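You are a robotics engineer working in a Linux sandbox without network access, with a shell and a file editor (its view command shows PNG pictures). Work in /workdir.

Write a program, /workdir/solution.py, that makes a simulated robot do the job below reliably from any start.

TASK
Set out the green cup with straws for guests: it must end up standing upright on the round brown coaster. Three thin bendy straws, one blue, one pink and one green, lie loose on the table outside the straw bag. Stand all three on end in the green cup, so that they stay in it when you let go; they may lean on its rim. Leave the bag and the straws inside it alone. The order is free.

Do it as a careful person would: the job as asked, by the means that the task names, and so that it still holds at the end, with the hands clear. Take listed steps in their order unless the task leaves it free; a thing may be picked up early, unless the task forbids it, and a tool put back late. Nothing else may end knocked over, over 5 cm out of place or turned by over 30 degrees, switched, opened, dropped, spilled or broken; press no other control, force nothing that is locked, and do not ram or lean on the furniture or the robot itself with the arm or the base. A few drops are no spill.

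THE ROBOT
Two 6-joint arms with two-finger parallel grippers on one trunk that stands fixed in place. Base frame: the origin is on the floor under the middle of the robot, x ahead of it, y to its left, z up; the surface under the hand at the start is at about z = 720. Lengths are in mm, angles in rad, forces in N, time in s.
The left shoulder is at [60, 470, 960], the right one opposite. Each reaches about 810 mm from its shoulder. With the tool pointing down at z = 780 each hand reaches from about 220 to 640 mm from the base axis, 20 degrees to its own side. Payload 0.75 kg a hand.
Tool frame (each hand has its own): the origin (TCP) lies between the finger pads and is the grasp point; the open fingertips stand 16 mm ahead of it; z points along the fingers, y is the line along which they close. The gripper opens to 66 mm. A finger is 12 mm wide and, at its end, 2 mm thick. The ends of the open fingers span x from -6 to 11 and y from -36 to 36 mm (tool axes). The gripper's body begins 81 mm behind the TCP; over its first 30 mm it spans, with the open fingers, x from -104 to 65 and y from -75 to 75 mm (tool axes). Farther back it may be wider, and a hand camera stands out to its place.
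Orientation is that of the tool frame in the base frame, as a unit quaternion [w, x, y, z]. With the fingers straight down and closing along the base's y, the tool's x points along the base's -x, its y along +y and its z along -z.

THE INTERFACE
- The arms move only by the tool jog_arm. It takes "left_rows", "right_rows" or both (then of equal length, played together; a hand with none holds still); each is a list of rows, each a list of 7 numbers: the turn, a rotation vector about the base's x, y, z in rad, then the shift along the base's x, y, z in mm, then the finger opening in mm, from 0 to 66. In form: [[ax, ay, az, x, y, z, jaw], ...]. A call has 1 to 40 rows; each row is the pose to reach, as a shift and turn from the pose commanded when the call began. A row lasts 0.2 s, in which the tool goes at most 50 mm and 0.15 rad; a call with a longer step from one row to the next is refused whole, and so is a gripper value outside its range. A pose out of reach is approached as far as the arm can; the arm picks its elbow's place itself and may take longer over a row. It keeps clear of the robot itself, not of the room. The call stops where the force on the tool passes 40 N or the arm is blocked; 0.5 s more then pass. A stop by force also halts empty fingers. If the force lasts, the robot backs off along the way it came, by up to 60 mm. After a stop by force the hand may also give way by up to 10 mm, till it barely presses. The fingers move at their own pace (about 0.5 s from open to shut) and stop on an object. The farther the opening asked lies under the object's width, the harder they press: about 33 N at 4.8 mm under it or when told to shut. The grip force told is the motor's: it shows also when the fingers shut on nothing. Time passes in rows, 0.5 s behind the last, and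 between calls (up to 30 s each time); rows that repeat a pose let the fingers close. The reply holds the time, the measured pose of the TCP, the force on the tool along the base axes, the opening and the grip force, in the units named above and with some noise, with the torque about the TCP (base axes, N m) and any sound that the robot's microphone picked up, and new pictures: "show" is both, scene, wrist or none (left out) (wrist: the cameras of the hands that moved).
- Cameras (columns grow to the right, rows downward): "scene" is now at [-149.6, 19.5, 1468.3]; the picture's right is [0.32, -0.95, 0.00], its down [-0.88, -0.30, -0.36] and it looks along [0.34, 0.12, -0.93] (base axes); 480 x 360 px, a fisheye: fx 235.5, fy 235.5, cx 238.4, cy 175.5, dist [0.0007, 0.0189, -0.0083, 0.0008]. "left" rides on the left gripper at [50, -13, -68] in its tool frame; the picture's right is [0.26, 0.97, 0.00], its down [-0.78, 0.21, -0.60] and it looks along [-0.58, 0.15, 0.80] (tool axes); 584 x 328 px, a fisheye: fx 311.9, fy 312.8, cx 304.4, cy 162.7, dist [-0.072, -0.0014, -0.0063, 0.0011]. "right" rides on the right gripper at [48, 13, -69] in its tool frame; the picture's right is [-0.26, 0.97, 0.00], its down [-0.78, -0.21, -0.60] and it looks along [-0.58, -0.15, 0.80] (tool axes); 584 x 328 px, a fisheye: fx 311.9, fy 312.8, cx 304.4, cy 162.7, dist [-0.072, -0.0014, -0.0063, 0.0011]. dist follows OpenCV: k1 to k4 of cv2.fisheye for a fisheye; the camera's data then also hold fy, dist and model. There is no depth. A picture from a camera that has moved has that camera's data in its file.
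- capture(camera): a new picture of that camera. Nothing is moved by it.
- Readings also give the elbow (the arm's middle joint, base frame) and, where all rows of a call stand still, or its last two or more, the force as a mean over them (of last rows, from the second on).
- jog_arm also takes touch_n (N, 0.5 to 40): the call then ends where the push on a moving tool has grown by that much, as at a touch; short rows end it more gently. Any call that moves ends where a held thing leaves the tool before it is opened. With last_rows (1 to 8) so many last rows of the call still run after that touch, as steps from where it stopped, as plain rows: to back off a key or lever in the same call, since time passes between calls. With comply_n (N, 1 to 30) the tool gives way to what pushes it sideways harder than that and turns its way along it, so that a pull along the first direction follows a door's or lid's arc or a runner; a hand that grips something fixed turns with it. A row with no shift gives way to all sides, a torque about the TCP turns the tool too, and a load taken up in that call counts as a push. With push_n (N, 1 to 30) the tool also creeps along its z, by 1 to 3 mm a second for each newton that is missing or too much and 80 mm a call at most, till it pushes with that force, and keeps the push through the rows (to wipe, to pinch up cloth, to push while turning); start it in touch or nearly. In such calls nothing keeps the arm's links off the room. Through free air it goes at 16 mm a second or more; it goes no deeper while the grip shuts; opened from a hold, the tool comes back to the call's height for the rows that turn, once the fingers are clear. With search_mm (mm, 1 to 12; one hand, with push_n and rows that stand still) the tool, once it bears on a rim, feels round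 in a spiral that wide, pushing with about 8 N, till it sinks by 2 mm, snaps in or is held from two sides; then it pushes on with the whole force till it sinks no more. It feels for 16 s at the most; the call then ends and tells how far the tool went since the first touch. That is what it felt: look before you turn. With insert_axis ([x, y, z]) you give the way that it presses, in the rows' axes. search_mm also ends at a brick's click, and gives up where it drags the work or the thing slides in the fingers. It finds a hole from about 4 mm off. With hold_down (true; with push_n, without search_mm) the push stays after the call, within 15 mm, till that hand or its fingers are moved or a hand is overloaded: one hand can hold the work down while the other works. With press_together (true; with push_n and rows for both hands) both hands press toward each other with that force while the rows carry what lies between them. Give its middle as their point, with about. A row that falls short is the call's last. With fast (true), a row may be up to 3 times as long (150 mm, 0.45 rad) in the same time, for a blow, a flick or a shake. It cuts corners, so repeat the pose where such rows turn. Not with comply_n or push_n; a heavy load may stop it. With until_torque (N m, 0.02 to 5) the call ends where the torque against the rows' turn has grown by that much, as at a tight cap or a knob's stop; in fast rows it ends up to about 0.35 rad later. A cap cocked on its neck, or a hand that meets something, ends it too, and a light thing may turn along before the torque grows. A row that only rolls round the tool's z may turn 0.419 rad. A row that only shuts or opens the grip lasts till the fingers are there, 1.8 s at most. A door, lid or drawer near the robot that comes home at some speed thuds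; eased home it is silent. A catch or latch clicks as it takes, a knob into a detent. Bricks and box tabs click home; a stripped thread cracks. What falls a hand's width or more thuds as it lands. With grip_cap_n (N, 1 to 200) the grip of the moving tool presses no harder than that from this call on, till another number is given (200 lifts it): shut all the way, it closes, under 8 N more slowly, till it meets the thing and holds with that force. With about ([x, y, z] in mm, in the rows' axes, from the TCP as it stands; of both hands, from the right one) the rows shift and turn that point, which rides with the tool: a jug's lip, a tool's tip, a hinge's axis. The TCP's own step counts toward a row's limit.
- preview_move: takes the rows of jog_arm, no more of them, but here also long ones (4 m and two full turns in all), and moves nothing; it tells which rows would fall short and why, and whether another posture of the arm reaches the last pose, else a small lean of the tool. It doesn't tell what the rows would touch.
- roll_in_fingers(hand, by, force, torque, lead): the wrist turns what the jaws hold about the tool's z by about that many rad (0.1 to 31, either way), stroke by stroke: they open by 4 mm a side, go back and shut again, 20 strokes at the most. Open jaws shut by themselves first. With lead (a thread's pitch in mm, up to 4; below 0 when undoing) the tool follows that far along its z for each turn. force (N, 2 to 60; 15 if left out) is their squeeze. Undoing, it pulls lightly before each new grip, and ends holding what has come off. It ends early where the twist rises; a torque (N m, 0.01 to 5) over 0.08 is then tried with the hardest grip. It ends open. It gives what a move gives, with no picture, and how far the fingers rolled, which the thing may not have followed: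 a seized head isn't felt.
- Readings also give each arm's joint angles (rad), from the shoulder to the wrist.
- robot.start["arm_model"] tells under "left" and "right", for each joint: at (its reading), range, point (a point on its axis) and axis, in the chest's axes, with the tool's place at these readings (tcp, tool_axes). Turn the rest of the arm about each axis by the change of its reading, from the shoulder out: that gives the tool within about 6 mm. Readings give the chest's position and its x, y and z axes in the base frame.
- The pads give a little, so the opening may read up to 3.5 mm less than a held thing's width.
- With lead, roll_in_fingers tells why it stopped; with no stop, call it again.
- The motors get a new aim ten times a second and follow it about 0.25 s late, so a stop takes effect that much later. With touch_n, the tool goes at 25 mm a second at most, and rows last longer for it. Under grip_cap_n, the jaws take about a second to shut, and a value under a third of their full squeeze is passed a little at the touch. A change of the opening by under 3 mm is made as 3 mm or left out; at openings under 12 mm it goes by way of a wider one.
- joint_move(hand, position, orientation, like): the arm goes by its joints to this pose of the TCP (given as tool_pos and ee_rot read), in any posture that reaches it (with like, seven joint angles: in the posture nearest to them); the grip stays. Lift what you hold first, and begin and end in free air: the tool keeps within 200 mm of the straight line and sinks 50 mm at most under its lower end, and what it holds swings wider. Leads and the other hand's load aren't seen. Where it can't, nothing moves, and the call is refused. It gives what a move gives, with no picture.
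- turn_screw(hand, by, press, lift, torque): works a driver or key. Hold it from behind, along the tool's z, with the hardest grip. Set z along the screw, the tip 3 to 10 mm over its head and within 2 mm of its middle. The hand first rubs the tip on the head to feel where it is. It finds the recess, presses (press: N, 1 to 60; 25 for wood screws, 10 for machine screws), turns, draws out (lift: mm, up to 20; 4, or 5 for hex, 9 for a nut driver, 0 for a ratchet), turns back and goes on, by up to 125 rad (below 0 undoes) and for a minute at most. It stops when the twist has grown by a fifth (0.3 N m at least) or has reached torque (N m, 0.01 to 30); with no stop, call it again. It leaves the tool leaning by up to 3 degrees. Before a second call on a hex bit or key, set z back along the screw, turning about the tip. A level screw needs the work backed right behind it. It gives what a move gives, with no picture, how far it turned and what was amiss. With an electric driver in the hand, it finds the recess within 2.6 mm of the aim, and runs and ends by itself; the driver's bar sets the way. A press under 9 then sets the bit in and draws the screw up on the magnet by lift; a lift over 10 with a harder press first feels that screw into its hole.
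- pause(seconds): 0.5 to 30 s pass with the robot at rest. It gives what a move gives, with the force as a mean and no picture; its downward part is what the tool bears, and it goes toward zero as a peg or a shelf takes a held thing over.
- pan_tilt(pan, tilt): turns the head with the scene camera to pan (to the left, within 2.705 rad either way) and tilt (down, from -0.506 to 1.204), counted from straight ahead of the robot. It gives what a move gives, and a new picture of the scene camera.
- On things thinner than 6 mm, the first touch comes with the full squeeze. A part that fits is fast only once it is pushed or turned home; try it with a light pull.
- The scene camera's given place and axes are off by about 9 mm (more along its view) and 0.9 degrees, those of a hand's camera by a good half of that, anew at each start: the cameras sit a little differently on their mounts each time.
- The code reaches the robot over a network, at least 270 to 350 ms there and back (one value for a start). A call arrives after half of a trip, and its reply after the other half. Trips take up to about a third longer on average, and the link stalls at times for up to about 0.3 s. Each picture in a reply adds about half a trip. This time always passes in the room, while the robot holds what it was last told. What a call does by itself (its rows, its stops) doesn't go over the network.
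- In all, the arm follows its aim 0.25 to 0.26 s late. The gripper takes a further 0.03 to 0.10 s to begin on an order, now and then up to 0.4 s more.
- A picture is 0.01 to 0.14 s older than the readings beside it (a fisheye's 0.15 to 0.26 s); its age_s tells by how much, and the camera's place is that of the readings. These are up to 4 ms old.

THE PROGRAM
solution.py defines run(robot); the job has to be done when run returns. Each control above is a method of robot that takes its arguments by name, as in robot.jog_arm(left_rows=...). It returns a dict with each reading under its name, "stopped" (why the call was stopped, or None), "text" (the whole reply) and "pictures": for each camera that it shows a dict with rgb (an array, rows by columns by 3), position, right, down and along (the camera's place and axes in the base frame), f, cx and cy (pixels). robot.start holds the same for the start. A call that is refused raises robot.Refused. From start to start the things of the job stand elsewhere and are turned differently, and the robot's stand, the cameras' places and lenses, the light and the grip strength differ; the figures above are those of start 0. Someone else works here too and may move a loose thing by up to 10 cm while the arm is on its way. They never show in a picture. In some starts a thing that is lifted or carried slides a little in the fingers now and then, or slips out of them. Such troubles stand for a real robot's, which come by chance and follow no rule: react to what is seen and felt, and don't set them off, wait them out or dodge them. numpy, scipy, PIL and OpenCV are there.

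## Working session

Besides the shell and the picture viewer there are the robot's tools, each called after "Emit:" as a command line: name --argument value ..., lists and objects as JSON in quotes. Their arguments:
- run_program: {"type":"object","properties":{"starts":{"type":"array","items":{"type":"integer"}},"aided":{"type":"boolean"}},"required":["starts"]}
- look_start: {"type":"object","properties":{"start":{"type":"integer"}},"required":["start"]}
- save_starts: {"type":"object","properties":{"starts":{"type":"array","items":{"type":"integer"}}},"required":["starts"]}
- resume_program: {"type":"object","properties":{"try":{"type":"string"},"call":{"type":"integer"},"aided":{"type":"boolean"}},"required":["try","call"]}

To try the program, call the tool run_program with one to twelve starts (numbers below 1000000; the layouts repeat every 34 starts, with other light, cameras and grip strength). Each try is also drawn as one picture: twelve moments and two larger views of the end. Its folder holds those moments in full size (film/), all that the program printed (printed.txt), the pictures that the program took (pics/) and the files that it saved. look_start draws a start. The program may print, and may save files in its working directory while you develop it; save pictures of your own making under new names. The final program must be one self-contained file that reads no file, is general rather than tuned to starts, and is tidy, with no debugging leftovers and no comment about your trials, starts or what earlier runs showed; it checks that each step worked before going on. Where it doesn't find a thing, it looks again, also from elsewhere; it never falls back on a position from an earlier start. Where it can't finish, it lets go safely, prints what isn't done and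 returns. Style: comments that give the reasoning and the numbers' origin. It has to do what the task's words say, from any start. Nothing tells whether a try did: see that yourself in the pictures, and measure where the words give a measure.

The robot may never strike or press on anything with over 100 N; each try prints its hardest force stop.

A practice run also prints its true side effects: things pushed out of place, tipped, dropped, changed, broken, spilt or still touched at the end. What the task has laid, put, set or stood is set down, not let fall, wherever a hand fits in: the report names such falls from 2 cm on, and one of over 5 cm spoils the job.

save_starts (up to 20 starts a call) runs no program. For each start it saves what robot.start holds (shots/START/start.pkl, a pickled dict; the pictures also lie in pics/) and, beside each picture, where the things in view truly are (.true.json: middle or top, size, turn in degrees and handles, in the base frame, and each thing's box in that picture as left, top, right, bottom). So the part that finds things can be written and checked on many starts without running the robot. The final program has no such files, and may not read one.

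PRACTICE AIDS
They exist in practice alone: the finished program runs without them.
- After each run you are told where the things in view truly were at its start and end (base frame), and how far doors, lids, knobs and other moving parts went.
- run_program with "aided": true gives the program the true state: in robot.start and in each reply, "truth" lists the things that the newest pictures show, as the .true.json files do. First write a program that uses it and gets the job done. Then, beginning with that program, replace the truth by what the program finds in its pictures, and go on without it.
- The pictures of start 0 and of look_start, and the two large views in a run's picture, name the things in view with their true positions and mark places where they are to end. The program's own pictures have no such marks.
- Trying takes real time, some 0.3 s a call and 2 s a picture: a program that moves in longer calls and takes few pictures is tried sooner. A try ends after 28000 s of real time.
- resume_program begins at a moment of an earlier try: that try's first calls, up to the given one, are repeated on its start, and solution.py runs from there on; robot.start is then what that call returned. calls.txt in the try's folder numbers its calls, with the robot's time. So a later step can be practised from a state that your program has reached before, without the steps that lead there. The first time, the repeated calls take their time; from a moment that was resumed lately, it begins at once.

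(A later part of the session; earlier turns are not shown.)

```bash
cd /workdir; sed -n 420,1000p solution.py
```

```text
            miss = (np.abs((rims - self.origin) @ self.axes @ streak.normal)
                    + np.linalg.norm(np.cross(tops[:, None] - self.origin, rays), axis=2).min(1)
                    + (3 * np.abs(skew) + 6 * (1 - slid))[:, 0])
            if miss.min() < 20:
                return np.array([feet[miss.argmin()], tops[miss.argmin()]])
        return None

    def find_held(self, colour, pose):
        """The direction, in the tool frame, of the long part of a pinched straw, or None.

        The straw can pivot between the pads, but not leave the plane between them.
        """
        eye = (self.origin - pose[0]) @ pose[1]
        for streak in self.streaks(colour):
            rays = streak.ends @ self.axes.T @ pose[1]
            near, far = sorted(eye - rays * (eye[1] / rays[:, 1:2]) - PADS, key=np.linalg.norm)
            along = unit(far - near)
            beside = np.linalg.norm(np.cross(near, along))
            if beside < 25 and 60 < math.dist(near, far) < 1.3 * STRAW_LENGTH:
                return along
        return None

    def find_figure(self, cup):
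        """The direction in which the purple figure sticks out of the cup, or None."""
        for patch in self.patches(self.coloured("figure", 22, 0.2) & (self.level > 0.2), 25):
            ray = unit(self.rays(np.argwhere(patch)[:, ::-1]).mean(0)) @ self.axes.T
            out = on_level(self.origin, ray, cup[2] + FIGURE_HEIGHT) - cup
            if abs(math.hypot(*out[:2]) - FIGURE_REACH) < 16:
                return math.atan2(out[1], out[0])
        return None



# ---------------------------------------------------------------------------------------------
# Moving an arm. A pose is a pair (TCP, tool axes); a path is a list of joint angles.

class Setback(Exception):
    """A step did not work out; the job then looks afresh and tries again."""


def shifted(pose, by):
    return pose[0] + by, pose[1]


def backed_off(pose, distance):
    return shifted(pose, -distance * pose[1][:, 2])


def separation(a, b):
    """Distance and angle between two poses."""
    cosine = (np.trace(a[1].T @ b[1]) - 1) / 2
    return np.linalg.norm(a[0] - b[0]), math.acos(max(-1, min(1, cosine)))


def paced(side, path, step):
    """The path cut into rows of at most step mm, leaving room under the limits of a row."""
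    fine = np.vstack([np.linspace(a, b, 2 + int(np.abs(b - a).max() / 0.05))
                      for a, b in zip(path, path[1:])])
    poses = [forward(side, q) for q in fine]
    moves = np.array([separation(a, b) for a, b in zip(poses, poses[1:])]) / (step, step / 320)
    swings = np.abs(np.diff(fine, axis=0)).max(1) / (step / 200)
    clock = np.cumsum(np.r_[0, np.maximum(moves.max(1), swings) + 1e-9])
    ticks = np.linspace(0, clock[-1], math.ceil(clock[-1]) + 1)[1:]
    return np.stack([np.interp(ticks, clock, angles) for angles in fine.T], 1)


class Hand:
    """One arm: where it truly is, and how to steer it in spite of the friction in its joints."""

    def __init__(self, robot, side):
        self.robot, self.side = robot, side
        self.offsets = np.zeros(6)  # true joint angles less the readings; found by calibrate()
        self.lead = np.zeros(6)     # commanded joint angles less the readings
        self.jaw = OPEN
        self.straw = None           # points along a held straw, in the tool frame
        self.deck_margin = 10.0     # how near the controller lets the hand come to the deck
        self._read(robot.start)
        (tcp, axes), (origin, camera) = self.pose, stated_place(robot.start["pictures"][side])
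        # The camera's place and axes in the tool frame; calibrate() improves on the stated ones.
        self.mount = self.stated_mount = (origin - tcp) @ axes, axes.T @ camera

    def _read(self, reply):
        # The third of the seven readings belongs to a joint that these arms do not have.
        self.readings = np.delete(reply[self.side + "_joint angles"], 2)
        self.width, self.force = reply[self.side + "_width"], reply[self.side + "_grasp_force"]

    @property
    def joints(self):
        return self.readings + self.offsets

    @property
    def pose(self):
        return forward(self.side, self.joints)[:2]

    def reach(self, pose):
        """Joint angles for a pose, or None where they would come close to a limit."""
        q = inverse(self.side, *pose)
        if q is None or np.any((q - self.offsets < JOINT_LOW) | (q - self.offsets > JOINT_HIGH)):
            return None
        return q

    def line(self, *poses):
        """The path along straight lines through poses, or None if the arm cannot follow it."""
        path = []
        for a, b in zip(poses, poses[1:]):
            distance, angle = separation(a, b)
            swing = turn_vector(b[1] @ a[1].T)
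            for part in np.linspace(0, 1, 2 + int(max(distance / 20, angle / 0.1))):
                q = self.reach((a[0] + part * (b[0] - a[0]), turn(part * swing) @ a[1]))
                if q is None or (path and np.abs(q - path[-1]).max() > 0.5):
                    return None
                path.append(q)
        return path

    def _jog(self, aims, pressing=False, **options):
        """One call through the given joint angles; returns why it was stopped, or None."""
        tcp, axes = forward(self.side, self.readings + self.lead)[:2]
        rows, last, lead = [], self.joints, self.lead
        for q in aims:
            # A joint trails its command by its play, so the command leads in the way it turns.
            lead, last = np.clip(lead + 6 * (q - last), -PLAY, PLAY), q
            aim = forward(self.side, q - self.offsets + lead)
            rows.append(np.r_[turn_vector(aim[1] @ axes.T), aim[0] - tcp, self.jaw].tolist())
        reply = self.robot.jog_arm(**{self.side + "_rows": rows}, **options)
        self._read(reply)
        # A stop sets the command back to where the tool is.
        self.lead = np.zeros(6) if reply["stopped"] else last + lead - self.joints
        if not pressing:
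            self.lead = np.clip(self.lead, -PLAY, PLAY)
        return reply["stopped"]

    def follow(self, path, step=26.0, within=6.0):
        """Go along a path through free air and come to rest near its end."""
        aims = list(paced(self.side, [self.joints, *path], step))
        calls = [aims[k:k + 38] for k in range(0, len(aims), 38)]
        goal = forward(self.side, aims[-1])
        for call in calls + 3 * [None]:
            distance, angle = separation(self.pose, goal)
            if call is None and distance < within and angle < within / 150:
                return
            call = call or list(paced(self.side, [self.joints, aims[-1]], 3))[:38]
            stopped = self._jog(call + call[-1:])
            if stopped:
                raise Setback(f"the {self.side} arm was stopped ({stopped})")
        if separation(self.pose, goal)[0] > 15:
            raise Setback(f"the {self.side} arm did not arrive")

    def slide(self, *poses, step=15.0, within=3.0):
        """Go along straight lines through poses."""
        path = self.line(self.pose, *poses)
        if path is None:
            raise Setback(f"the {self.side} arm cannot reach that far")
        self.follow(path, step, within)

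    def feel(self, pose, step=3.0, pressing=False):
        """Creep toward a pose, without insisting where something is in the way."""
        path = self.line(self.pose, pose)
        if path is None:
            raise Setback(f"the {self.side} arm cannot reach that far")
        aims = list(paced(self.side, path, step))[:39]
        self._jog(aims + aims[-1:], pressing)

    def touch_down(self, pose):
        """Lower the hand, expecting to bear on something at about pose; returns the height.

        Friction drowns the force reading, so the touch is told by the tool staying behind.
        """
        for depth in (4, 8, 12):
            self.feel(shifted(pose, -depth * UP), pressing=True)
            if self.pose[0][2] > pose[0][2] - depth + 3.5:
                break
        return self.pose[0][2]

    def ease_off(self):
        """Stop pressing, so that the tool does not spring forward when the fingers open."""
        self._jog(2 * [self.joints])

    def _row(self, shift, count=1, **options):
        rows = count * [[0.0, 0.0, 0.0, *map(float, shift), self.jaw]]
        self._read(self.robot.jog_arm(**{self.side + "_rows": rows}, **options))

    def sink_to(self, height):
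        """Come down to within 0.7 mm of a height, from a little above and without passing it.

        Once all joints have broken loose, the tool follows its command one to one; where it stays
        15 mm behind, something is in its way.
        """
        aim = self.pose[0][2]
        for _ in range(10):
            if not height + 0.7 < self.pose[0][2] < aim + 15:
                break
            drop = 0.7 * min(self.pose[0][2] - height, 12)
            self._row(-drop * UP, 2)
            aim -= drop

    def set_jaw(self, opening, cap=None):
        """Move the fingers with the arm at rest. Under a cap they take a second, or five rows."""
        self.jaw = float(opening)
        self._row(np.zeros(3), 5 if cap else 1, **({"grip_cap_n": cap} if cap else {}))

    def holds_straw(self):
        """Empty fingers read 0.2 N at most, a pinched straw 0.7 N with half that of noise."""
        for _ in range(5):
            if self.force > 0.35:
                return True
            self._read(self.robot.pause(seconds=0.5))
        return False

    def camera_place(self, readings):
        tcp, axes = forward(self.side, readings + self.offsets)[:2]
        return tcp + axes @ self.mount[0], axes @ self.mount[1]

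    def look(self):
        self._read(self.robot.pause(seconds=0.5))  # pictures are up to 0.26 s old
        picture = self.robot.capture(camera=self.side)["pictures"][self.side]
        return View(self.side, picture, *self.camera_place(self.readings), self.readings)


# ---------------------------------------------------------------------------------------------
# Calibration. The joints read up to 6 degrees wrong and the cameras sit a few mm off, while a
# straw is 6 mm thick. Both errors stay the same throughout, so one survey of the table finds them.

def fingertip_corners(hand, views):
    """The corners of the open fingertips: their places in the tool frame and their pixels."""
    # The fingers are the only thing that stays dark in all of a hand's pictures.
    image = np.percentile([v.level for v in views], 80, axis=0).astype(np.float32)
    contrast = np.log(image + 0.12)
    shifts = np.array(list(product(range(-36, 37), repeat=2)), float)[:, None]
    places, pixels = [], []
    for outline, y in ((NEAR_FINGER, -OPEN / 2), (FAR_FINGER, OPEN / 2)):
        points = np.insert(outline, 1, y * OUTWARD[hand.side], axis=1)
        corners = views[0].project_local((points - hand.mount[0]) @ hand.mount[1])
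        dots, normals = [], []
        for a, b in zip(corners, corners[1:]):
            normal = unit((b - a)[::-1] * (-1, 1))
            dots += list(np.linspace(a, b, 16)[2:-2])
            normals += 12 * [normal * np.sign(normal @ (a + b - corners[0] - corners[3]))]
        dots, normals = np.array(dots), np.array(normals)
        rise = (sample(contrast, dots + shifts + 2 * normals)
                - sample(contrast, dots + shifts - 2 * normals))
        dots += shifts[np.clip(rise, -0.3, 0.5).mean(1).argmax()]
        edges = edge_near(image, dots, normals, 5).reshape(3, 12, 2).astype(np.float32)
        lines = [cv2.fitLine(edge, cv2.DIST_L1, 0, 0.01, 0.01).ravel() for edge in edges]
        for a, b, point in zip(lines, lines[1:], points[1:]):
            way = np.linalg.lstsq(np.c_[a[:2], -b[:2]], b[2:] - a[2:], rcond=None)[0][0]
            pixels.append(a[2:] + way * a[:2])
            places.append(point)
    return np.array(places), np.array(pixels)


class Sighting:
    """A thing seen in one view before calibration, when lengths may be a sixth off."""

    def __init__(self, view, name):
        self.view, self.name = view, name
        self.found = view.find_round(name, slack=4) if name in SHAPE else view.find_lying(name, 30)

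    def place(self):
        """The thing's x, y and heading by this view alone."""
        if self.name in SHAPE:
            return np.array([*self.found[0][:2], 0.0])
        a, b = self.view.whole_straw(self.found)
        return np.array([*(a + b)[:2] / 2, math.atan2(*(b - a)[1::-1])])

    def misfit(self, origin, axes, place):
        """In pixels, weighted by how sharply each feature is found."""
        if self.name in SHAPE:
            rays = self.found[1][np.linspace(0, len(self.found[1]) - 1, 16).astype(int)] @ axes.T
            miss, way = cylinder_miss(origin, rays, (*place[:2], TABLE), *SHAPE[self.name])
            return 0.5 * miss / way * self.view.focal[0]
        _, true, streak = self.found
        ends = on_level(origin, streak.ends @ axes.T, TABLE + STRAW_RADIUS)
        scale = self.view.focal[0] / np.linalg.norm(ends - origin, axis=1)
        along, across = rot_z(place[2])[:2, :2].T @ (ends[:, :2] - place[:2]).T
        too_far = along - STRAW_LENGTH / 2 * np.sign(along - along[::-1])
        return np.r_[1.5 * across * scale, 0.7 * (too_far * scale)[true]]


def calibrate(hands, views):
    """Make all views agree on where things are; returns the correction of the head's camera.

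    The unknowns are each arm's joint offsets and camera mount, the head camera's place and the
    things' places. The things' known sizes set the scale, the fingertips tie camera to fingers.
    """
    sightings = [Sighting(view, name) for view in views for name in (*SHAPE, *STRAWS)]
    sightings = [s for s in sightings if s.found]

    def check_support():
        # Each sighting fixes two or three numbers, and an arm has twelve unknowns.
        if min(sum(s.view.camera == hand.side for s in sightings) for hand in hands) < 8:
            raise Setback("too little was seen to calibrate the arms")

    # A thing that the head's first and last view show at different places has been moved.
    names = []
    for name in dict.fromkeys(s.name for s in sightings):
        by_head = [s.place()[:2] for s in sightings if s.name == name and not s.view.fine]
        if not by_head or (len(by_head) > 1 and math.dist(by_head[0], by_head[-1]) < 10):
            names.append(name)
    sightings = [s for s in sightings if s.name in names]
    check_support()
    # Each thing starts out at the sighting that agrees best with the others.
    places = [np.array([s.place() for s in sightings if s.name == n]) for n in names]
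    places = np.array([p[np.abs(p - np.median(p, axis=0))[:, :2].sum(1).argmin()] for p in places])
    own = [[v for v in views if v.camera == hand.side] for hand in hands]
    corners = [fingertip_corners(hand, seen) for hand, seen in zip(hands, own)]
    heads = [(v, v.origin, v.axes) for v in views if not v.fine]
    # How far off each unknown may be, after the robot's description.
    spread = np.array(2 * (6 * [0.05] + 3 * [4] + 3 * [0.006]) + 3 * [6] + 3 * [0.01]
                      + len(names) * [50, 50, 0.3])

    def adopt(x):
        for hand, seen, part in zip(hands, own, x[:24].reshape(2, 12)):
            place, axes = hand.stated_mount
            hand.offsets, hand.mount = part[:6], (place + part[6:9], axes @ turn(part[9:]))
            for view in seen:
                view.origin, view.axes = hand.camera_place(view.joints)
        for view, origin, axes in heads:
            view.origin, view.axes = origin + x[24:27], turn(x[27:30]) @ axes
        moved = places + x[30:].reshape(-1, 3)
        return [s.misfit(s.view.origin, s.view.axes, moved[names.index(s.name)]) for s in sightings]

    def misfit(x):
        parts = adopt(x) + [0.7 * x / spread]
        for hand, seen, (points, pixels) in zip(hands, own, corners):
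            local = (points - hand.mount[0]) @ hand.mount[1]
            parts.append(0.7 * (seen[0].project_local(local) - pixels).ravel())
            # The offsets turn the tool by degrees but shift it by no more than some mm.
            q = seen[0].joints
            parts.append((forward(hand.side, q + hand.offsets)[0] - forward(hand.side, q)[0]) / 8)
        return np.concatenate(parts)

    x = np.zeros(len(spread))
    for loss, scale in (("soft_l1", 2), ("cauchy", 1), ("soft_l1", 1)):
        x = least_squares(misfit, x, loss=loss, f_scale=scale, x_scale=spread, max_nfev=15).x
        if loss == "cauchy":  # what still does not fit was taken for something that it is not
            sightings = [s for s, miss in zip(sightings, adopt(x)) if np.abs(miss).mean() < 2.5]
    adopt(x)
    check_support()
    return x[24:27], turn(x[27:30])


def find_glasses(views):
    """Middles of the clear tumblers, told by the thin dark ring that their rims draw."""
    grid = np.stack(np.meshgrid(np.arange(200.0, 860, 2), np.arange(-600.0, 600, 2),
                                [TABLE + GLASS_HEIGHT], indexing="ij"), -1)[:, :, 0]
    ring = np.zeros((43, 43), np.float32)  # drawn in sixteenths of the grid's 2 mm cells
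    cv2.circle(ring, (21 * 16, 21 * 16), int(GLASS_RADIUS * 8), 1.0, shift=4)
    score = np.zeros(grid.shape[:2])
    for view in (v for v in views if v.fine):
        thin = cv2.morphologyEx(np.log(view.level + 0.05), cv2.MORPH_BLACKHAT, np.ones((7, 7)))
        thin *= (view.strength < 0.25) & (cv2.dilate(view.level, np.ones((5, 5))) > 0.42)
        lines = cv2.dilate(sample(np.minimum(thin / 0.12, 1), view.project(grid)), np.ones((2, 2)))
        score = np.maximum(score, cv2.filter2D(lines, -1, ring / ring.sum()))
    glasses = []
    while score.max() > 0.86:  # other clutter does not close the ring that far
        glasses.append(grid[np.unravel_index(score.argmax(), score.shape)])
        score[np.linalg.norm(grid - glasses[-1], axis=2) < 2 * GLASS_RADIUS] = 0
    return glasses


# ---------------------------------------------------------------------------------------------
# Keeping clear, and choosing how to grip. Obstacles are balls: rows of x, y, z and a radius.

def balls(points, radius):
    return np.c_[np.reshape(points, (-1, 3)), np.full(np.size(points) // 3, radius)]


def vessel(foot, radius, height):
    """Balls for a cup or glass: small ones round the rim, a large one for body and ornaments."""
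    rim = [foot + radius * heading(a) + (height - 5) * UP for a in np.arange(18) * math.pi / 9]
    return np.vstack([balls(rim, 6), balls(foot + 0.44 * height * UP, 0.56 * height)])


# The robot's own deck overhangs the table: its edge is at x = 170, from z = 800 to 833.
DECK = np.vstack([balls(list(product([165], range(-610, 611, 15), [805, 828])), 5),
                  balls(list(product([40, 110], range(-600, 601, 50), [793])), 40)])
# Boxes (low and high corner) round the half of a hand that lies toward the tool's +y. The first
# three are the finger and move with it; then the rail, the two cameras and the wrist.
HAND_BOXES = np.array([[[-3, 0, 4], [10, 4, 16]], [[-8, 0, -20], [18, 12, 4]],
                       [[-22, 0, -81], [28, 27, -20]], [[-25, 0, -115], [25, 75, -81]],
                       [[25, 0, -98], [70, 32, -60]], [[-104, 0, -160], [-25, 28, -100]],
                       [[-35, 0, -230], [35, 35, -115]]], float)


def hand_boxes(jaw):
    boxes = HAND_BOXES.copy()
    boxes[:3, :, 1] += jaw / 2
    return boxes[:, 0], boxes[:, 1]


def clearance(pose, jaw, obstacles, straw=None):
    """Least distance from a hand and the straw it holds to the obstacles, and of its body to the
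    table, which only the fingers are meant to come near."""
    (tcp, axes), (low, high) = pose, hand_boxes(jaw)
    local = (obstacles[:, :3] - tcp) @ axes
    mirrored = np.c_[local[:, 0], np.abs(local[:, 1]), local[:, 2]][:, None]
    outside = np.maximum(np.maximum(low - mirrored, mirrored - high), 0)
    gaps = np.sqrt((outside**2).sum(2).min(1))
    up = axes[2] * (1, -np.sign(axes[2, 1]), 1)
    height = tcp[2] + np.minimum(low[3:] * up, high[3:] * up).sum(1).min()
    if straw is not None:
        to_straw = np.linalg.norm(local[:, None] - straw, axis=2).min(1)
        gaps = np.minimum(gaps, to_straw - STRAW_RADIUS)
        height = min(height, tcp[2] + (straw @ axes[2]).min())
    return min((gaps - obstacles[:, 3]).min(), height - TABLE)


def arm_balls(hand):
    """An arm as an obstacle for the other one."""
    tcp, axes, elbow, wrist = forward(hand.side, hand.joints)
    parts = np.array([[0, 25, 0], [0, -25, 0], [0, 50, -90], [0, -50, -90], [45, 0, -80],
                      [-70, 0, -130], [0, 0, -150]])
    return balls([*(tcp + parts @ axes.T), *np.linspace(wrist, elbow, 6)], 50)


def route(hand, goal, obstacles, margin):
    """A path to the joint angles goal that keeps a margin, if need be by way of higher places."""
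    def room(q):
        tcp, axes = forward(hand.side, q)[:2]
        return min(clearance((tcp, axes), hand.jaw, obstacles, hand.straw), tcp[2] - TABLE - 16)

    def detours(q):
        """The pose itself, then ever higher: straight up, or swung up about the shoulder."""
        above = [hand.reach(shifted(forward(hand.side, q), h * UP)) for h in (70, 150, 240)]
        swung = [q - (0, a, 0, 0, 0, 0) for a in (0.25, 0.5, 0.8)]
        return [q] + [p for pair in zip(above, swung) for p in pair if p is not None]

    start = hand.joints
    at_start, at_goal = room(start), room(goal)

    def clear(a, b):
        # Close to its ends, a path may be as tight as they are.
        for q in np.linspace(a, b, 3 + int(np.abs(b - a).max() / 0.04)):
            if room(q) < min(margin, at_start - 3 + margin * np.abs(q - start).max(),
                             at_goal - 3 + margin * np.abs(q - goal).max()):
                return False
        return True

    outs = [q for q in detours(start) if clear(start, q)]
    ins = [q for q in detours(goal) if clear(q, goal)]
    for i, k in sorted(product(range(len(outs)), range(len(ins))), key=sum):
        if clear(outs[i], ins[k]):
            return [outs[i], ins[k], goal]
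    return None


def cost(hand, poses, jaw, obstacles):
    """How awkward it is to take these poses: infinite if one is out of reach or collides."""
    path = [hand.reach(pose) for pose in poses]
    if any(q is None for q in path):
        return math.inf
    room = min(clearance(pose, jaw, obstacles) for pose in poses)
    # The controller keeps the hand off the deck, but goes by the readings, not by the true angles.
    read = [forward(hand.side, q - hand.offsets)[:2] for q in path]
    if room < 3 or any(clearance(pose, jaw, DECK) < hand.deck_margin for pose in read):
        return math.inf
    # A nearly straight elbow or wrist follows less exactly; a wrist near its stop cannot correct.
    strain = max(5 * max(0, 1 - q[2]) + 4 * max(0, 0.6 - q[4]) + 2 * max(0, abs(q[5]) - 2.5)
                 + 2 * max(0, abs(q[3]) - 2) + 4 * max(0, q[1] - 0.95) for q in path)
    return strain + 3 * max(0, 1 - room / 30) ** 2


def bearing(hand, point):
    """The direction from a hand's shoulder to a point."""
    return math.atan2(*(point - shoulder(hand.side))[1::-1])


def rim_pinch(cup, azimuth, flip, pitch, lean):
    """The pose that pinches the cup's wall: the cup is wider than the gripper opens.

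    For more reach the fingers slant along the wall by pitch, and toward the cup's middle by lean.
    """
    axes, tangent = tool_axes(azimuth + flip * math.pi / 2, pitch), heading(azimuth + math.pi / 2)
    corners = np.insert(np.vstack([NEAR_FINGER[:3], [-9.0, -17.0]]), 1, 0, axis=1)
    edge = np.linspace(corners[:-1], corners[1:], 20).reshape(-1, 3) @ axes.T
    # A slanting finger lies across the round wall: it goes in less deep, and what goes in is
    # centred on the wall, so that the flat pads hold the cup at three places.
    rim = edge[:, 2].min() + 24 - 11 * abs(pitch)
    across = edge[edge[:, 2] < rim] @ tangent
    inner = math.sqrt((CUP_RADIUS - CUP_WALL) ** 2 - min(np.ptp(across) / 2, 25) ** 2)
    return (cup + (CUP_RADIUS + inner) / 2 * heading(azimuth) + (CUP_HEIGHT - rim) * UP
            - (across.min() + across.max()) / 2 * tangent), turn(lean * tangent) @ axes


def carried(pose, cup, goal, swing):
    """The pose of the hand that holds the cup, once the cup is at goal and turned by swing.

    The wall lies flat between the pads, so the cup is upright when they close along a level line.
    """
    closing = pose[1][:, 1]
    levelled = turn(math.asin(closing[2]) * unit(np.cross(UP, closing))) @ pose[1]
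    return goal + rot_z(swing) @ (pose[0] - cup), rot_z(swing) @ levelled


def straw_pinch(ends, inset, flip, pitch, roll):
    """The pose that pinches a lying straw inset mm from its first end, the fingertips on the table.

    The fingers slant toward the long part by pitch, which spares the wrist that much of the
    quarter turn that stands the straw up. Roll leans the hand sideways, away from an obstacle.
    """
    along = unit(ends[1] - ends[0])
    yaw = math.atan2(flip * along[1], flip * along[0])
    axes = turn(roll * along) @ tool_axes(yaw, flip * pitch)
    corners = np.insert(NEAR_FINGER[1:3], 1, 0, axis=1) @ axes.T
    tcp = ends[0] + inset * along - corners.mean(0)
    tcp[2] = TABLE - corners[:, 2].min()
    return tcp, axes


def in_tool(pose, ends):
    """Points along a straw in the frame of the hand that holds it; the last is the tip."""
    return (np.linspace(*ends, 12) - pose[0]) @ pose[1]


def holding(straw, tip, along, approach):
    """The pose that has the held straw point along to tip, the fingers along approach."""
    def frame(axis, hint):
        square = unit(hint - (hint @ axis) * axis)
        return np.c_[axis, square, np.cross(axis, square)]

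    axes = frame(along, approach) @ frame(unit(straw[-1] - straw[0]), UP).T
    return tip - axes @ straw[-1], axes


def insertion(straw, cup, approach, fall):
    """Poses with the straw's tip over the cup, at its rim and at its floor, then with it let go.

    The fingers point toward approach and the straw's top toward fall. Leaning by 25 degrees with
    the tip 18 mm off the middle, it passes the rim 26 mm off the middle on the other side: clear
    of both walls, and with little left to sink until it rests on the rim. The tip stays just off
    the floor, where it would push the light cup aside.
    """
    lean = math.radians(25)
    along = -math.cos(lean) * UP - math.sin(lean) * heading(fall)
    poses = [holding(straw, cup + way * heading(fall) + height * UP, along, heading(approach))
             for way, height in ((0, CUP_HEIGHT + 40), (0, CUP_HEIGHT), (-18, CUP_FLOOR + 5))]
    return poses + [backed_off(poses[-1], 60)]


# ---------------------------------------------------------------------------------------------
# The job

# Poses of the left hand (the right one's are mirrored): x, y, z, then yaw, pitch and roll in
# degrees. The survey turns every joint well both ways, with the fingers far above the cup.
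PARK = (300, 430, 1030, 0, 0, 0)
SURVEY = ((330, 200, 1000, -35, 0, 0), (300, 200, 960, -85, -15, 0),
          (430, 130, 950, -150, -5, 0), (520, 280, 960, -115, 10, 20),
          (360, 100, 920, -110, -20, 20), (420, 120, 960, 160, -60, 0))
CUP_JAW = 42.0                   # the inner finger then goes down halfway to the cup's middle
STRAW_JAW = 22.0                 # 8 mm of room a side, yet narrow enough between two straws
CUP_GRIP, NO_CAP = 20.0, 200.0   # N: far more than the weight needs, yet gentle on plastic
# A straw is flattened by any closing that seeks a force. The gripper moves in whole millimetres,
# and under 10 mm in twos: from exactly CAGE, asked for PINCH, it stops at 6.0 and leaves it at
# that. The straw then bears about 0.7 N, a hundred times its weight.
CAGE, PINCH = 12.0, 6.5
CARRY = 24.0                     # the cup passes over straws and coaster, and cannot fall far
OFF_CENTRE = COASTER_RADIUS - CUP_RADIUS + 2  # beyond this the cup's foot overhangs the coaster
MOVED = 25.0                     # two views of a thing that has stayed put differ by less
ROUNDS = 16                      # four steps do the job; the rest is for handing over and retries


class Job:
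    def __init__(self, robot):
        self.robot = robot
        self.hands = [Hand(robot, side) for side in SIDES]
        self.head_error = np.zeros(3), np.eye(3)
        # Where things were last seen; None, or no entry, for what has to be looked for.
        self.cup = self.coaster = self.figure = None
        self.lying, self.standing, self.glasses = {}, {}, []
        self.calibrated = self.cup_placed = False
        self.tried = Counter()  # ways of gripping already used, so that a retry takes another

    # -- Moving

    def other(self, hand):
        return self.hands[1 - self.hands.index(hand)]

    def obstacles(self, but=None):
        """All that stands or lies about, but for the thing that is to be gripped."""
        parts = [DECK] + [vessel(g * (1, 1, 0) + TABLE * UP, GLASS_RADIUS, GLASS_HEIGHT)
                          for g in self.glasses]
```

```bash
cd /workdir; sed -n 1000,1565p solution.py
```

```text
                          for g in self.glasses]
        if self.cup is not None and but != "cup":
            parts.append(vessel(self.cup, CUP_RADIUS, CUP_HEIGHT))
        for colour, ends in {**self.lying, **self.standing}.items():
            if colour != but:
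                parts.append(balls(np.linspace(*ends, 30), STRAW_RADIUS + 1))
        return np.vstack(parts)

    def travel(self, hand, pose):
        """Bring a hand to a pose through free air; tells whether there was a way."""
        obstacles = np.vstack([self.obstacles(), arm_balls(self.other(hand))])
        goal = hand.reach(pose)
        if goal is None or clearance(pose, hand.jaw, obstacles, hand.straw) < 3:
            return False
        if np.abs(goal - hand.joints).max() < 0.04:
            return True
        # The arm lags by a row and a quarter and so cuts corners: a tight path is taken slowly.
        for margin, step in ((35, 26), (18, 13), (6, 6)):
            if path := route(hand, goal, obstacles, margin):
                hand.follow(path, step)
                return True
        return False

    def travel_open(self, hand, pose):
        """Travel, and there open the fingers, which else hide the middle of the picture."""
        arrived = clearance(pose, OPEN, self.obstacles()) > 3 and self.travel(hand, pose)
        if arrived and hand.jaw < OPEN:
            hand.set_jaw(OPEN)
        return arrived

    def visit(self, hand, entry):
        """Travel to PARK or to a pose of the SURVEY."""
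        x, y, z, yaw, pitch, roll = entry
        s = OUTWARD[hand.side]
        axes = tool_axes(*np.radians([s * yaw, pitch, s * roll]))
        return self.travel_open(hand, (np.array([x, s * y, z], float), axes))

    def park(self, *hands):
        # Where one hand is in the other's way, the second pass finds it gone.
        for _ in range(2):
            hands = [hand for hand in hands if not self.visit(hand, PARK)]
        if hands:
            raise Setback(f"the {hands[0].side} hand finds no way back")

    def aim_at(self, hand, point, slopes=(35, 50), swings=(0, 20, -20, 40, -40), avoid=None):
        """Get a point into view between the fingers, from about the side of the hand's shoulder.

        With avoid, the view is at least 40 degrees off that direction. Tells whether it worked.
        """
        obstacles = np.vstack([self.obstacles(), arm_balls(self.other(hand))])
        camera_tilt = math.acos(hand.mount[1][2, 2])
        distances = (370, 430, 310, 500)  # far enough for cup and straws to fit between the fingers
        for swing, slope, distance in product(np.radians(swings), np.radians(slopes), distances):
            yaw = bearing(hand, point) + swing * OUTWARD[hand.side]
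            if avoid is not None and abs(math.sin(yaw - avoid)) < 0.64:
                continue
            axes = tool_axes(yaw, math.pi / 2 - slope - camera_tilt)
            sight = math.cos(slope) * heading(yaw) - math.sin(slope) * UP
            pose = point - distance * sight - axes @ (hand.mount[0] * (1, 0, 1)), axes
            if clearance(pose, OPEN, obstacles) > 40 and self.travel_open(hand, pose):
                return True
        return False

    # -- Looking

    def head_view(self):
        picture = self.robot.capture(camera="scene")["pictures"]["scene"]
        (origin, axes), (shift, twist) = stated_place(picture), self.head_error
        return View("scene", picture, origin + shift, twist @ axes)

    def note_round(self, view):
        """Take in where a view shows cup and coaster; returns those places by name.

        The head's camera stands still and so places them best, but it is too coarse to tell them
        from other things. A hand's camera finds them, and tells when they have moved.
        """
        found = {}
        if not view.fine and (self.cup is None or self.coaster is None):
            return found
        if coaster := view.find_round("coaster", former=self.coaster):
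            found["coaster"] = coaster[0]
            if self.coaster is None or not view.fine or math.dist(coaster[0], self.coaster) > MOVED:
                self.coaster = coaster[0]
        cup = view.find_round("cup", TABLE + COASTER_HEIGHT, self.cup)
        if not cup or self.coaster is None or math.dist(cup[0], self.coaster) > COASTER_RADIUS:
            cup = view.find_round("cup", TABLE, self.cup)
        if cup:
            found["cup"] = cup[0]
            if self.cup is None or math.dist(cup[0], self.cup) > MOVED:
                self.cup, self.figure, self.cup_placed = cup[0], None, False
            elif not view.fine:
                self.cup = cup[0]
            if view.fine and (figure := view.find_figure(cup[0])) is not None:
                self.figure = figure
        return found

    def note_straws(self, view, colours, cup=None):
        """Take in which of these straws a hand's view shows; cup is where it shows the cup."""
        found = set()
        for colour in colours if view.fine else ():
            former = self.lying.get(colour)
            holder = None if former is not None else self.cup if cup is None else cup
            if cup is not None and (ends := view.find_standing(colour, cup)) is not None:
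                self.standing[colour] = ends - cup + self.cup
                self.lying.pop(colour, None)
                found.add(colour)
            elif lying := view.find_lying(colour, former=former, cup=holder):
                self.lying[colour] = view.whole_straw(lying, former)
                self.standing.pop(colour, None)
                found.add(colour)
        return found

    def survey(self):
        """Views of the whole table: from the head, from each hand in turn, from the head again."""
        self.park(*self.hands)
        views = [self.head_view()]
        for hand in self.hands:
            views += [hand.look() for entry in SURVEY if self.visit(hand, entry)]
            self.park(hand)
        return views + [self.head_view()]

    def prepare(self):
        """Calibrate the arms and the cameras, and find the things."""
        self.robot.pan_tilt(pan=0.0, tilt=0.9)  # this centres the picture on the table
        self.head_error = np.zeros(3), np.eye(3)
        views = self.survey()
        self.head_error = calibrate(self.hands, views)
        for view in views:
            self.note_straws(view, STRAWS, self.note_round(view).get("cup"))
        self.glasses = [g for g in find_glasses(views)
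                        if self.cup is None or math.dist(g[:2], self.cup[:2]) > 2 * GLASS_RADIUS]
        self.calibrated = True

    def ever_wider_views(self):
        """Batches of views: of the cup from three pairs of places, then of the whole table."""
        for slopes, swings in (((35, 50), (0, 20, -20, 40, -40)), ((50, 35), (-35, 35)),
                               ((60, 50), (35, 0))):
            if self.cup is not None:
                mouth = self.cup + CUP_HEIGHT * UP
                hands = sorted(self.hands, key=lambda hand: math.dist(hand.pose[0], self.cup))
                hands = [hand for hand in hands if self.aim_at(hand, mouth, slopes, swings)]
                yield [hand.look() for hand in hands] + [self.head_view()]
        yield self.survey()

    def inspect(self):
        """See how far the job has come. A straw can hide another and a hand the coaster's edge,
        so the looking goes on until all is accounted for."""
        sought = [colour for colour in STRAWS if colour not in self.lying]
        unseen, offsets = {*SHAPE, *sought}, []
        for views in self.ever_wider_views():
            for view in views:
                found = self.note_round(view)
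                # Seen standing once, a straw stands, whatever its top looks like from elsewhere.
                colours = [c for c in sought if c in unseen or c in self.lying]
                unseen -= {*found, *self.note_straws(view, colours, found.get("cup"))}
                # Taken within one view, the difference is free of that view's error.
                if view.fine and "cup" in found and "coaster" in found:
                    offsets.append(found["cup"] - found["coaster"])
            if not unseen:
                break
        self.standing = {c: ends for c, ends in self.standing.items() if c not in unseen}
        if "cup" in unseen:
            self.cup = None
        if self.cup is None or self.coaster is None:
            self.cup_placed = False
            return
        off = math.hypot(*np.median(offsets or [self.cup - self.coaster], axis=0)[:2])
        # A cup that was passed once, or put right twice, is not taken up again for a few mm.
        lenient = self.cup_placed or self.tried["placing"] > 2
        self.cup_placed = off < OFF_CENTRE * (2 if lenient else 1)

    # -- The cup

    def cup_plan(self, hand, cup, goal, obstacles):
        """The best way for a hand to take the cup to goal: (cost, key, grip, swing)."""
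        # Unseen, the figure is on the side that faces away from the robot.
        figure = math.atan2(cup[1], cup[0]) if self.figure is None else self.figure
        # Beyond a pitch of 50 degrees, a finger's tapering edge lies too flat to dip into the cup.
        # A leaning hand jerks the cup askew as it closes, and might flick it away if it leant
        # farther; so leaning is kept for a cup at the edge of reach.
        pitches, grips = range(-50, 51, 10), []
        leans = (0, 8, 16) if math.dist(cup[:2], shoulder(hand.side)[:2]) > 720 else (0,)
        for degrees, flip, pitch, lean in product(range(0, 360, 15), (1, -1), pitches, leans):
            azimuth, key = math.radians(degrees), ("cup", hand.side, degrees // 45)
            grip = rim_pinch(cup, azimuth, flip, math.radians(pitch), math.radians(lean))
            price = cost(hand, [grip, shifted(grip, 45 * UP)], CUP_JAW, obstacles)
            crowded = max(0, 0.85 - np.abs(wrap(azimuth - figure - ORNAMENTS)).min())
            price += 7 * crowded + (pitch / 35) ** 2 + lean / 5 + self.tried[key]
            grips.append((price, key, grip))
        best = (math.inf, None, None, None)
        for price, key, grip in sorted(grips, key=lambda g: g[0]):
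            if price >= best[0]:
                break
            extra, swing = self.cup_swing(hand, grip, cup, goal, obstacles)
            if price + extra < best[0]:
                best = (price + extra, key, grip, swing)
        return best

    @staticmethod
    def cup_swing(hand, grip, cup, goal, obstacles):
        """By how much the held cup is best turned on its way to goal: (cost, swing)."""
        options = []
        for swing in np.radians(range(-120, 121, 15)):
            end = carried(grip, cup, goal, swing)
            price = cost(hand, [end, shifted(end, 45 * UP)], CUP_JAW, obstacles)
            options.append((price + 0.3 * abs(swing), swing, end))
        for price, swing, end in sorted(options, key=lambda o: o[0]):
            if price < math.inf and hand.line(shifted(grip, CARRY * UP), shifted(end, CARRY * UP)):
                return price, swing
        return math.inf, None

    def choose_for_cup(self):
        """(hand, key, grip, swing, goal): to the coaster, or to where the other hand takes over."""
        obstacles, top = self.obstacles("cup"), self.coaster + COASTER_HEIGHT * UP
        plans = [(*self.cup_plan(hand, self.cup, top, obstacles), hand) for hand in self.hands]
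        price, key, grip, swing, hand = min(plans, key=lambda p: p[0])
        if price < 6:
            return hand, key, grip, swing, top
        giver = min(self.hands, key=lambda h: math.dist(shoulder(h.side), self.cup))
        things = np.vstack([obstacles, balls(self.coaster, COASTER_RADIUS)])
        # Both arms reach best near the middle line, about 430 mm ahead.
        spots = np.array(list(product(range(300, 601, 20), range(-120, 121, 20), [TABLE])))
        for spot in sorted(spots, key=lambda s: math.hypot(s[0] - 430, 2 * s[1])):
            room = (np.linalg.norm(things[:, :2] - spot[:2], axis=1) - things[:, 3]).min()
            if room > CUP_RADIUS + 20 and math.dist(spot, self.cup) > 50:
                relay = self.cup_plan(giver, self.cup, spot, obstacles)
                if relay[0] < price - 1:
                    return (giver, *relay[1:], spot)
                break
        if price == math.inf:
            raise Setback("no hand can take the cup to the coaster")
        return hand, key, grip, swing, top

    def straddle_wall(self):
        """Get one finger inside the cup and one outside, after a look from above and a last one
        from just over the rim. Returns (hand, swing, goal)."""
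        for _ in range(4):
            hand, key, grip, swing, goal = self.choose_for_cup()
            self.park(self.other(hand))
            hovers = [shifted(backed_off(grip, back), up * UP)
                      for back, up in ((110, 0), (50, 30), (0, 50))]
            if not any(self.travel_open(hand, pose) for pose in hovers):
                self.tried[key] += 3
                continue
            planned, figure = self.cup, self.figure
            cup = self.note_round(hand.look()).get("cup", planned)
            same_figure = self.figure is None or (
                figure is not None and abs(wrap(self.figure - figure)) < 0.3)
            if math.dist(cup, planned) < MOVED and same_figure:
                break
        else:
            raise Setback("the hand did not get above the cup")
        self.tried[key] += 0.5
        hand.set_jaw(CUP_JAW)
        hand.slide(*(shifted(grip, cup - planned + up * UP) for up in (45, 34)), within=5)
        former, cup = cup, self.note_round(hand.look()).get("cup")
        if cup is None or math.dist(cup, former) > 15:
            raise Setback("the cup is not under the hand any more")
        self.cup, grip = cup, shifted(grip, cup - planned)
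        hand.slide(shifted(grip, 32 * UP), step=4)
        hand.feel(grip)
        hand.sink_to(grip[0][2] + 1.5)
        if hand.pose[0][2] > grip[0][2] + 6:
            raise Setback("the fingers did not pass the cup's rim")
        return hand, swing, goal

    def carry_cup(self, hand, goal, swing, height):
        """Pinch the wall, carry the cup low over the table to goal, set it down and open."""
        hand.set_jaw(0, CUP_GRIP)
        if not 1.5 < hand.width < 12:
            raise Setback("the fingers missed the cup's wall")
        cup, grip = self.cup, hand.pose
        end = carried(grip, cup, goal, swing)
        try:
            hand.slide(shifted(grip, height * UP), step=6)
            hand.slide(shifted(end, height * UP), step=10, within=5)
            hand.slide(shifted(end, 12 * UP), step=4, within=2)
            self.cup, self.figure = goal, None if self.figure is None else self.figure + swing
        except (Setback, self.robot.Refused):
            # Whatever went wrong, a cup that is still held is set down where it is.
            end = np.r_[hand.pose[0][:2], grip[0][2] + TABLE - cup[2]], hand.pose[1]
            foot = end[0] + end[1] @ ((cup - grip[0]) @ grip[1])
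            self.cup, self.figure = np.r_[foot[:2], TABLE], None
            raise
        finally:
            if hand.width > 1.5:
                hand.touch_down(shifted(end, -2 * UP))
                hand.ease_off()
            hand.set_jaw(CUP_JAW, NO_CAP)

    def move_cup(self):
        """Set the cup on the coaster, or within reach of the hand that can."""
        hand, swing, goal = self.straddle_wall()
        helper, self.cup_placed = self.other(hand), False
        self.carry_cup(hand, goal, swing, CARRY)
        # A held cup hangs a little askew, so the centring goes by the cup as it stands free. The
        # fingers stay round the wall meanwhile, ready to shift it.
        if goal[2] > TABLE:
            self.tried["placing"] += 1
            for _ in range(2):
                if not self.aim_at(helper, self.cup + 40 * UP):
                    break
                view = helper.look()
                cup = view.find_round("cup", goal[2], goal)
                coaster = view.find_round("coaster", TABLE, goal)
                shift = (coaster[0] - cup[0]) * (1, 1, 0) if cup and coaster else np.zeros(3)
                if not 4 < np.linalg.norm(shift) < COASTER_RADIUS:
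                    break
                self.cup = goal - shift
                self.carry_cup(hand, goal, 0.0, 12.0)
        hand.slide(shifted(hand.pose, 50 * UP), step=8, within=8)

    # -- The straws

    def insertion_plans(self, hand, straw):
        """Ways to put a held straw into the cup, best first: (cost, approach, fall)."""
        obstacles, plans = self.obstacles(), []
        taken = [math.atan2(*(top - foot)[1::-1]) for foot, top in self.standing.values()]
        for swing, fall in np.radians(list(product(range(-75, 76, 15), range(-180, 180, 30)))):
            approach = bearing(hand, self.cup) + swing
            over, _, down, clear = insertion(straw, self.cup, approach, fall)
            # Swung toward the middle, the hand would stand in the way of the one that watches; held
            # level, it comes near the glasses. Straws are best left fanned out, away from the arms.
            price = (cost(hand, [over, down, clear], STRAW_JAW, obstacles)
                     + 0.3 * abs(swing) + 1.5 * max(0, swing * OUTWARD[hand.side])
                     + 2 * max(0, 0.3 + down[1][2, 2]) + 1 - math.cos(fall)
                     + sum(max(0, 1 - abs(wrap(fall - a)) / 0.7) for a in taken))
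            plans.append((price, approach, fall))
        return sorted(p for p in plans if p[0] < math.inf)

    def choose_for_straw(self, colour):
        """The easiest pinch: (cost, hand, key, which end, which way, whether to hand over)."""
        obstacles, pinches = self.obstacles(colour), []
        for hand, order, flip, pitch, inset, roll in product(
                self.hands, (1, -1), (1, -1), (0, 15, 30), (25, 50), range(-24, 25, 4)):
            key = colour, hand.side, order, flip
            way = inset, flip, math.radians(pitch), math.radians(roll)
            grip = straw_pinch(self.lying[colour][::order], *way)
            price = cost(hand, [grip, backed_off(grip, 60)], STRAW_JAW, obstacles)
            price += (roll / 7) ** 2 + (pitch / 35) ** 2 + inset / 40 + self.tried[key]
            pinches.append((price, hand, key, order, way))
        best, onward = (math.inf,), {}
        for price, hand, key, order, way in sorted(pinches, key=lambda p: p[0]):
            if price >= best[0]:
                break
            ends, hold = self.lying[colour][::order], (hand.side, *way[:3])
            grip = straw_pinch(ends, *way)
            if hold not in onward:
                plans = self.insertion_plans(hand, in_tool(grip, ends))
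                # Laying the straw down for the other hand counts as a very awkward insertion.
                onward[hold] = min((plans[0][0] if plans else math.inf, False),
                                   (6 + 6 * self.tried[colour, "handed over"], True))
            extra, hand_over = onward[hold]
            if price + extra < best[0] and hand.line(backed_off(grip, 60), shifted(grip, -12 * UP)):
                best = (price + extra, hand, key, order, way, hand_over)
        return best

    def find_under(self, hand, colour, expected):
        """The ends of the straw under a hand, in the order of the expected ones."""
        if colour not in self.note_straws(hand.look(), list(self.lying)):
            del self.lying[colour]
            raise Setback(f"the {colour} straw is not seen under the hand")
        ends = self.lying[colour]
        return min(ends, ends[::-1], key=lambda e: math.dist(e[0], expected[0]))

    def grip_straw(self, colour):
        """Take up a lying straw after a look from above and another from close by.

        Returns the hand that holds it and whether that is to hand it over.
        """
        for _ in range(4):
            plan = self.choose_for_straw(colour)
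            if plan[0] == math.inf:
                del self.lying[colour]  # it may have been seen wrongly, so it is looked for anew
                raise Setback(f"no hand can take the {colour} straw")
            _, hand, key, order, way, hand_over = plan
            planned = self.lying[colour][::order]
            self.park(self.other(hand))
            hovers = [backed_off(straw_pinch(planned, *way), back) for back in (90, 120, 60)]
            if not any(self.travel_open(hand, pose) for pose in hovers):
                self.tried[key] += 3
                continue
            self.tried[key] += 0.3
            ends = self.find_under(hand, colour, planned)
            if np.abs(ends - planned).max() > MOVED:
                continue
            hand.set_jaw(STRAW_JAW)
            hand.feel(backed_off(straw_pinch(ends, *way), 35), 8)
            former, ends = ends, self.find_under(hand, colour, ends)
            if math.dist(ends[0], former[0]) < 12:
                break
        else:
            raise Setback(f"the hand did not get above the {colour} straw")
        self.tried[key] += 0.7
        grip = straw_pinch(ends, *way)
        self.pinch(hand, grip, abs(math.sin(way[3])))
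        hand.straw, lying = in_tool(shifted(grip, 1.3 * UP), ends), self.lying.pop(colour)
        hand.slide(backed_off(grip, 45), step=6, within=8)
        if not hand.holds_straw():
            self.lying[colour] = lying
            raise Setback(f"the fingers missed the {colour} straw")
        return hand, hand_over

    def pinch(self, hand, grip, slant):
        """Close on a straw with the fingertips below its middle, yet free of the table.

        Rubbing on the table would throw off the opening, which has to be right to 0.2 mm. So the
        table is felt for first, and then the fingers are shut in the air, which zeroes their count.
        Where the hand leans sideways by slant, each closing lifts the lower finger off the table,
        and the hand sinks to make up for it.
        """
        hand.feel(shifted(grip, 14 * UP))
        table = hand.touch_down(grip)
        if table > grip[0][2] + 12:  # the calibration is good to a third of that
            hand.deck_margin += 4 * (clearance(grip, STRAW_JAW, DECK) < 40)
            raise Setback("the fingers do not get down to the table")
        grip = np.r_[grip[0][:2], table], grip[1]
        for gap in (1.2, 1.6, 2.0):
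            hand.slide(shifted(grip, 18 * UP), step=3, within=7)
            hand.set_jaw(0)
            hand.set_jaw(CAGE)
            free = hand.width
            hand.set_jaw(STRAW_JAW)
            hand.feel(shifted(grip, 5 * UP))
            hand.sink_to(table + gap)
            hand.set_jaw(CAGE)
            hand.sink_to(table + gap - slant * (STRAW_JAW - CAGE) / 2)
            if abs(hand.width - free) < 0.15:
                hand.set_jaw(PINCH)
                if slant > 0.1:
                    hand.sink_to(table + 0.5 - slant * (STRAW_JAW - PINCH) / 2)
                return
            hand.set_jaw(STRAW_JAW)
        raise Setback("the fingers do not close freely round the straw")

    def lay_down(self, hand, colour):
        """Lay the held straw where both hands reach, its free end toward the other hand."""
        obstacles, options = self.obstacles(), []
        swings = np.radians(range(-60, 61, 30))
        for x, y, swing in product(range(280, 481, 40), range(-80, 81, 40), swings):
            along = heading(swing - OUTWARD[hand.side] * math.pi / 2)
            ends = (x, y, TABLE + STRAW_RADIUS) + np.outer((-0.5, 0.5), STRAW_LENGTH * along)
            pose = holding(hand.straw, ends[1] + 4 * UP, along, -UP)
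            gaps = np.linalg.norm(obstacles[:, None, :2] - np.linspace(*ends, 20)[:, :2], axis=2)
            room = (gaps.min(1) - obstacles[:, 3]).min()
            price = cost(hand, [pose, backed_off(pose, 60)], STRAW_JAW, obstacles)
            if room > 10 and price < math.inf:
                price += math.hypot(x - 350, y) / 100 + abs(swing) + 40 / room
                options.append((price, pose, ends))
        for _, pose, ends in sorted(options, key=lambda o: o[0])[:8]:
            if self.travel(hand, backed_off(pose, 60)):
                hand.feel(backed_off(pose, 15), 6)
                hand.feel(pose)
                self.lying[colour] = ends
                self.release(hand, backed_off(pose, 60))
                return
        raise Setback(f"there is no room to lay the {colour} straw down")

    @staticmethod
    def release(hand, clear):
        hand.set_jaw(STRAW_JAW)
        hand.straw = None
        hand.slide(clear, step=8, within=10)

    def over_cup(self, hand, colour):
        """Bring the held straw over the cup and have the other hand's camera check on both.

        Returns the poses of the insertion.
        """
        helper = self.other(hand)
        for _ in range(4):
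            for _, approach, fall in self.insertion_plans(hand, hand.straw)[:12]:
                poses = insertion(hand.straw, self.cup, approach, fall)
                if hand.line(*poses) and self.travel(hand, poses[0]):
                    break
            else:
                raise Setback("no way leads over the cup")
            planned, cup, along = self.cup, None, None
            if self.aim_at(helper, self.cup + (CUP_HEIGHT + 30) * UP, avoid=approach):
                view = helper.look()
                cup, along = self.note_round(view).get("cup"), view.find_held(colour, hand.pose)
            if cup is None and "cup" not in self.note_round(self.head_view()):
                raise Setback("the cup is not seen under the straw")
            if along is None and not hand.holds_straw():
                raise Setback(f"the {colour} straw has slipped out")
            assumed = unit(hand.straw[-1] - hand.straw[0])
            pivot = np.zeros(3) if along is None else np.cross(assumed, along)
            if np.linalg.norm(pivot) > 0.06:  # 10 mm at the tip
                hand.straw = PADS + (hand.straw - PADS) @ turn(pivot).T
            elif math.dist(self.cup, planned) < 10:
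                return poses
            self.park(helper)
        raise Setback(f"the {colour} straw does not come to hang over the cup")

    def move_straw(self, colour):
        """Stand a straw in the cup, or lay it within reach of the hand that can."""
        hand, hand_over = self.grip_straw(colour)
        try:
            poses = None if hand_over else self.over_cup(hand, colour)
        except (Setback, self.robot.Refused):
            if hand.holds_straw():
                self.lay_down(hand, colour)
            raise
        if hand_over:
            self.tried[colour, "handed over"] += 1
            self.lay_down(hand, colour)
            return
        over, rim, down, clear = poses
        try:
            # Where the arm turns from rising to sinking, its play may carry it 20 mm too far.
            hand.slide(over, rim, shifted(down, 22 * UP), step=8, within=15)
            hand.sink_to(down[0][2] + 1)
        finally:  # opening is also the gentlest way out for a straw that is caught in the cup
            self.standing[colour] = hand.straw[[-1, 0]] @ down[1].T + down[0]
            self.release(hand, clear)

    # -- The whole

    def undone(self):
        """What is left to do, in words."""
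        straws = [f"the {c} straw is not in the cup" for c in STRAWS if c not in self.standing]
        return straws if self.cup_placed else ["the cup is not on the coaster", *straws]

    def step(self):
        """Do the next thing: first the cup, which is best gripped empty, then the easiest straw."""
        if self.cup is None or self.coaster is None:
            raise Setback("the cup or the coaster is not found")
        if not self.cup_placed:
            self.move_cup()
        elif self.lying:
            self.move_straw(min(self.lying, key=lambda colour: self.choose_for_straw(colour)[0]))
        else:
            raise Setback("a straw is not found")

    def let_go(self):
        """Open the fingers and lift the hands clear of whatever they were working on."""
        for hand in self.hands:
            with suppress(Setback, self.robot.Refused):
                if hand.straw is not None and hand.holds_straw():
                    room = clearance(hand.pose, hand.jaw, self.obstacles(), hand.straw)
                    hand.feel(shifted(hand.pose, -max(0, room - 10) * UP), 8)
            hand.straw = None
            with suppress(Setback, self.robot.Refused):
                hand.set_jaw(max(hand.jaw, STRAW_JAW), NO_CAP)
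                if hand.pose[0][2] < TABLE + CUP_HEIGHT + 30:
                    hand.slide(shifted(hand.pose, 55 * UP), step=8, within=10)


def run(robot):
    job, setbacks = Job(robot), Counter()
    for rounds_left in reversed(range(ROUNDS)):
        try:
            if job.calibrated:
                job.inspect()
            else:
                job.prepare()
            if not job.undone() or not rounds_left or max(setbacks.values(), default=0) >= 5:
                break
            job.step()
        except (Setback, robot.Refused, ValueError) as setback:  # the last: a fit broke down
            print(f"Setback: {setback}")
            setbacks[str(setback)] += 1
            job.let_go()
    with suppress(Setback, robot.Refused):
        job.park(*job.hands)
    print("Not done: " + "; ".join(job.undone()) if job.undone() else "Done.")
```

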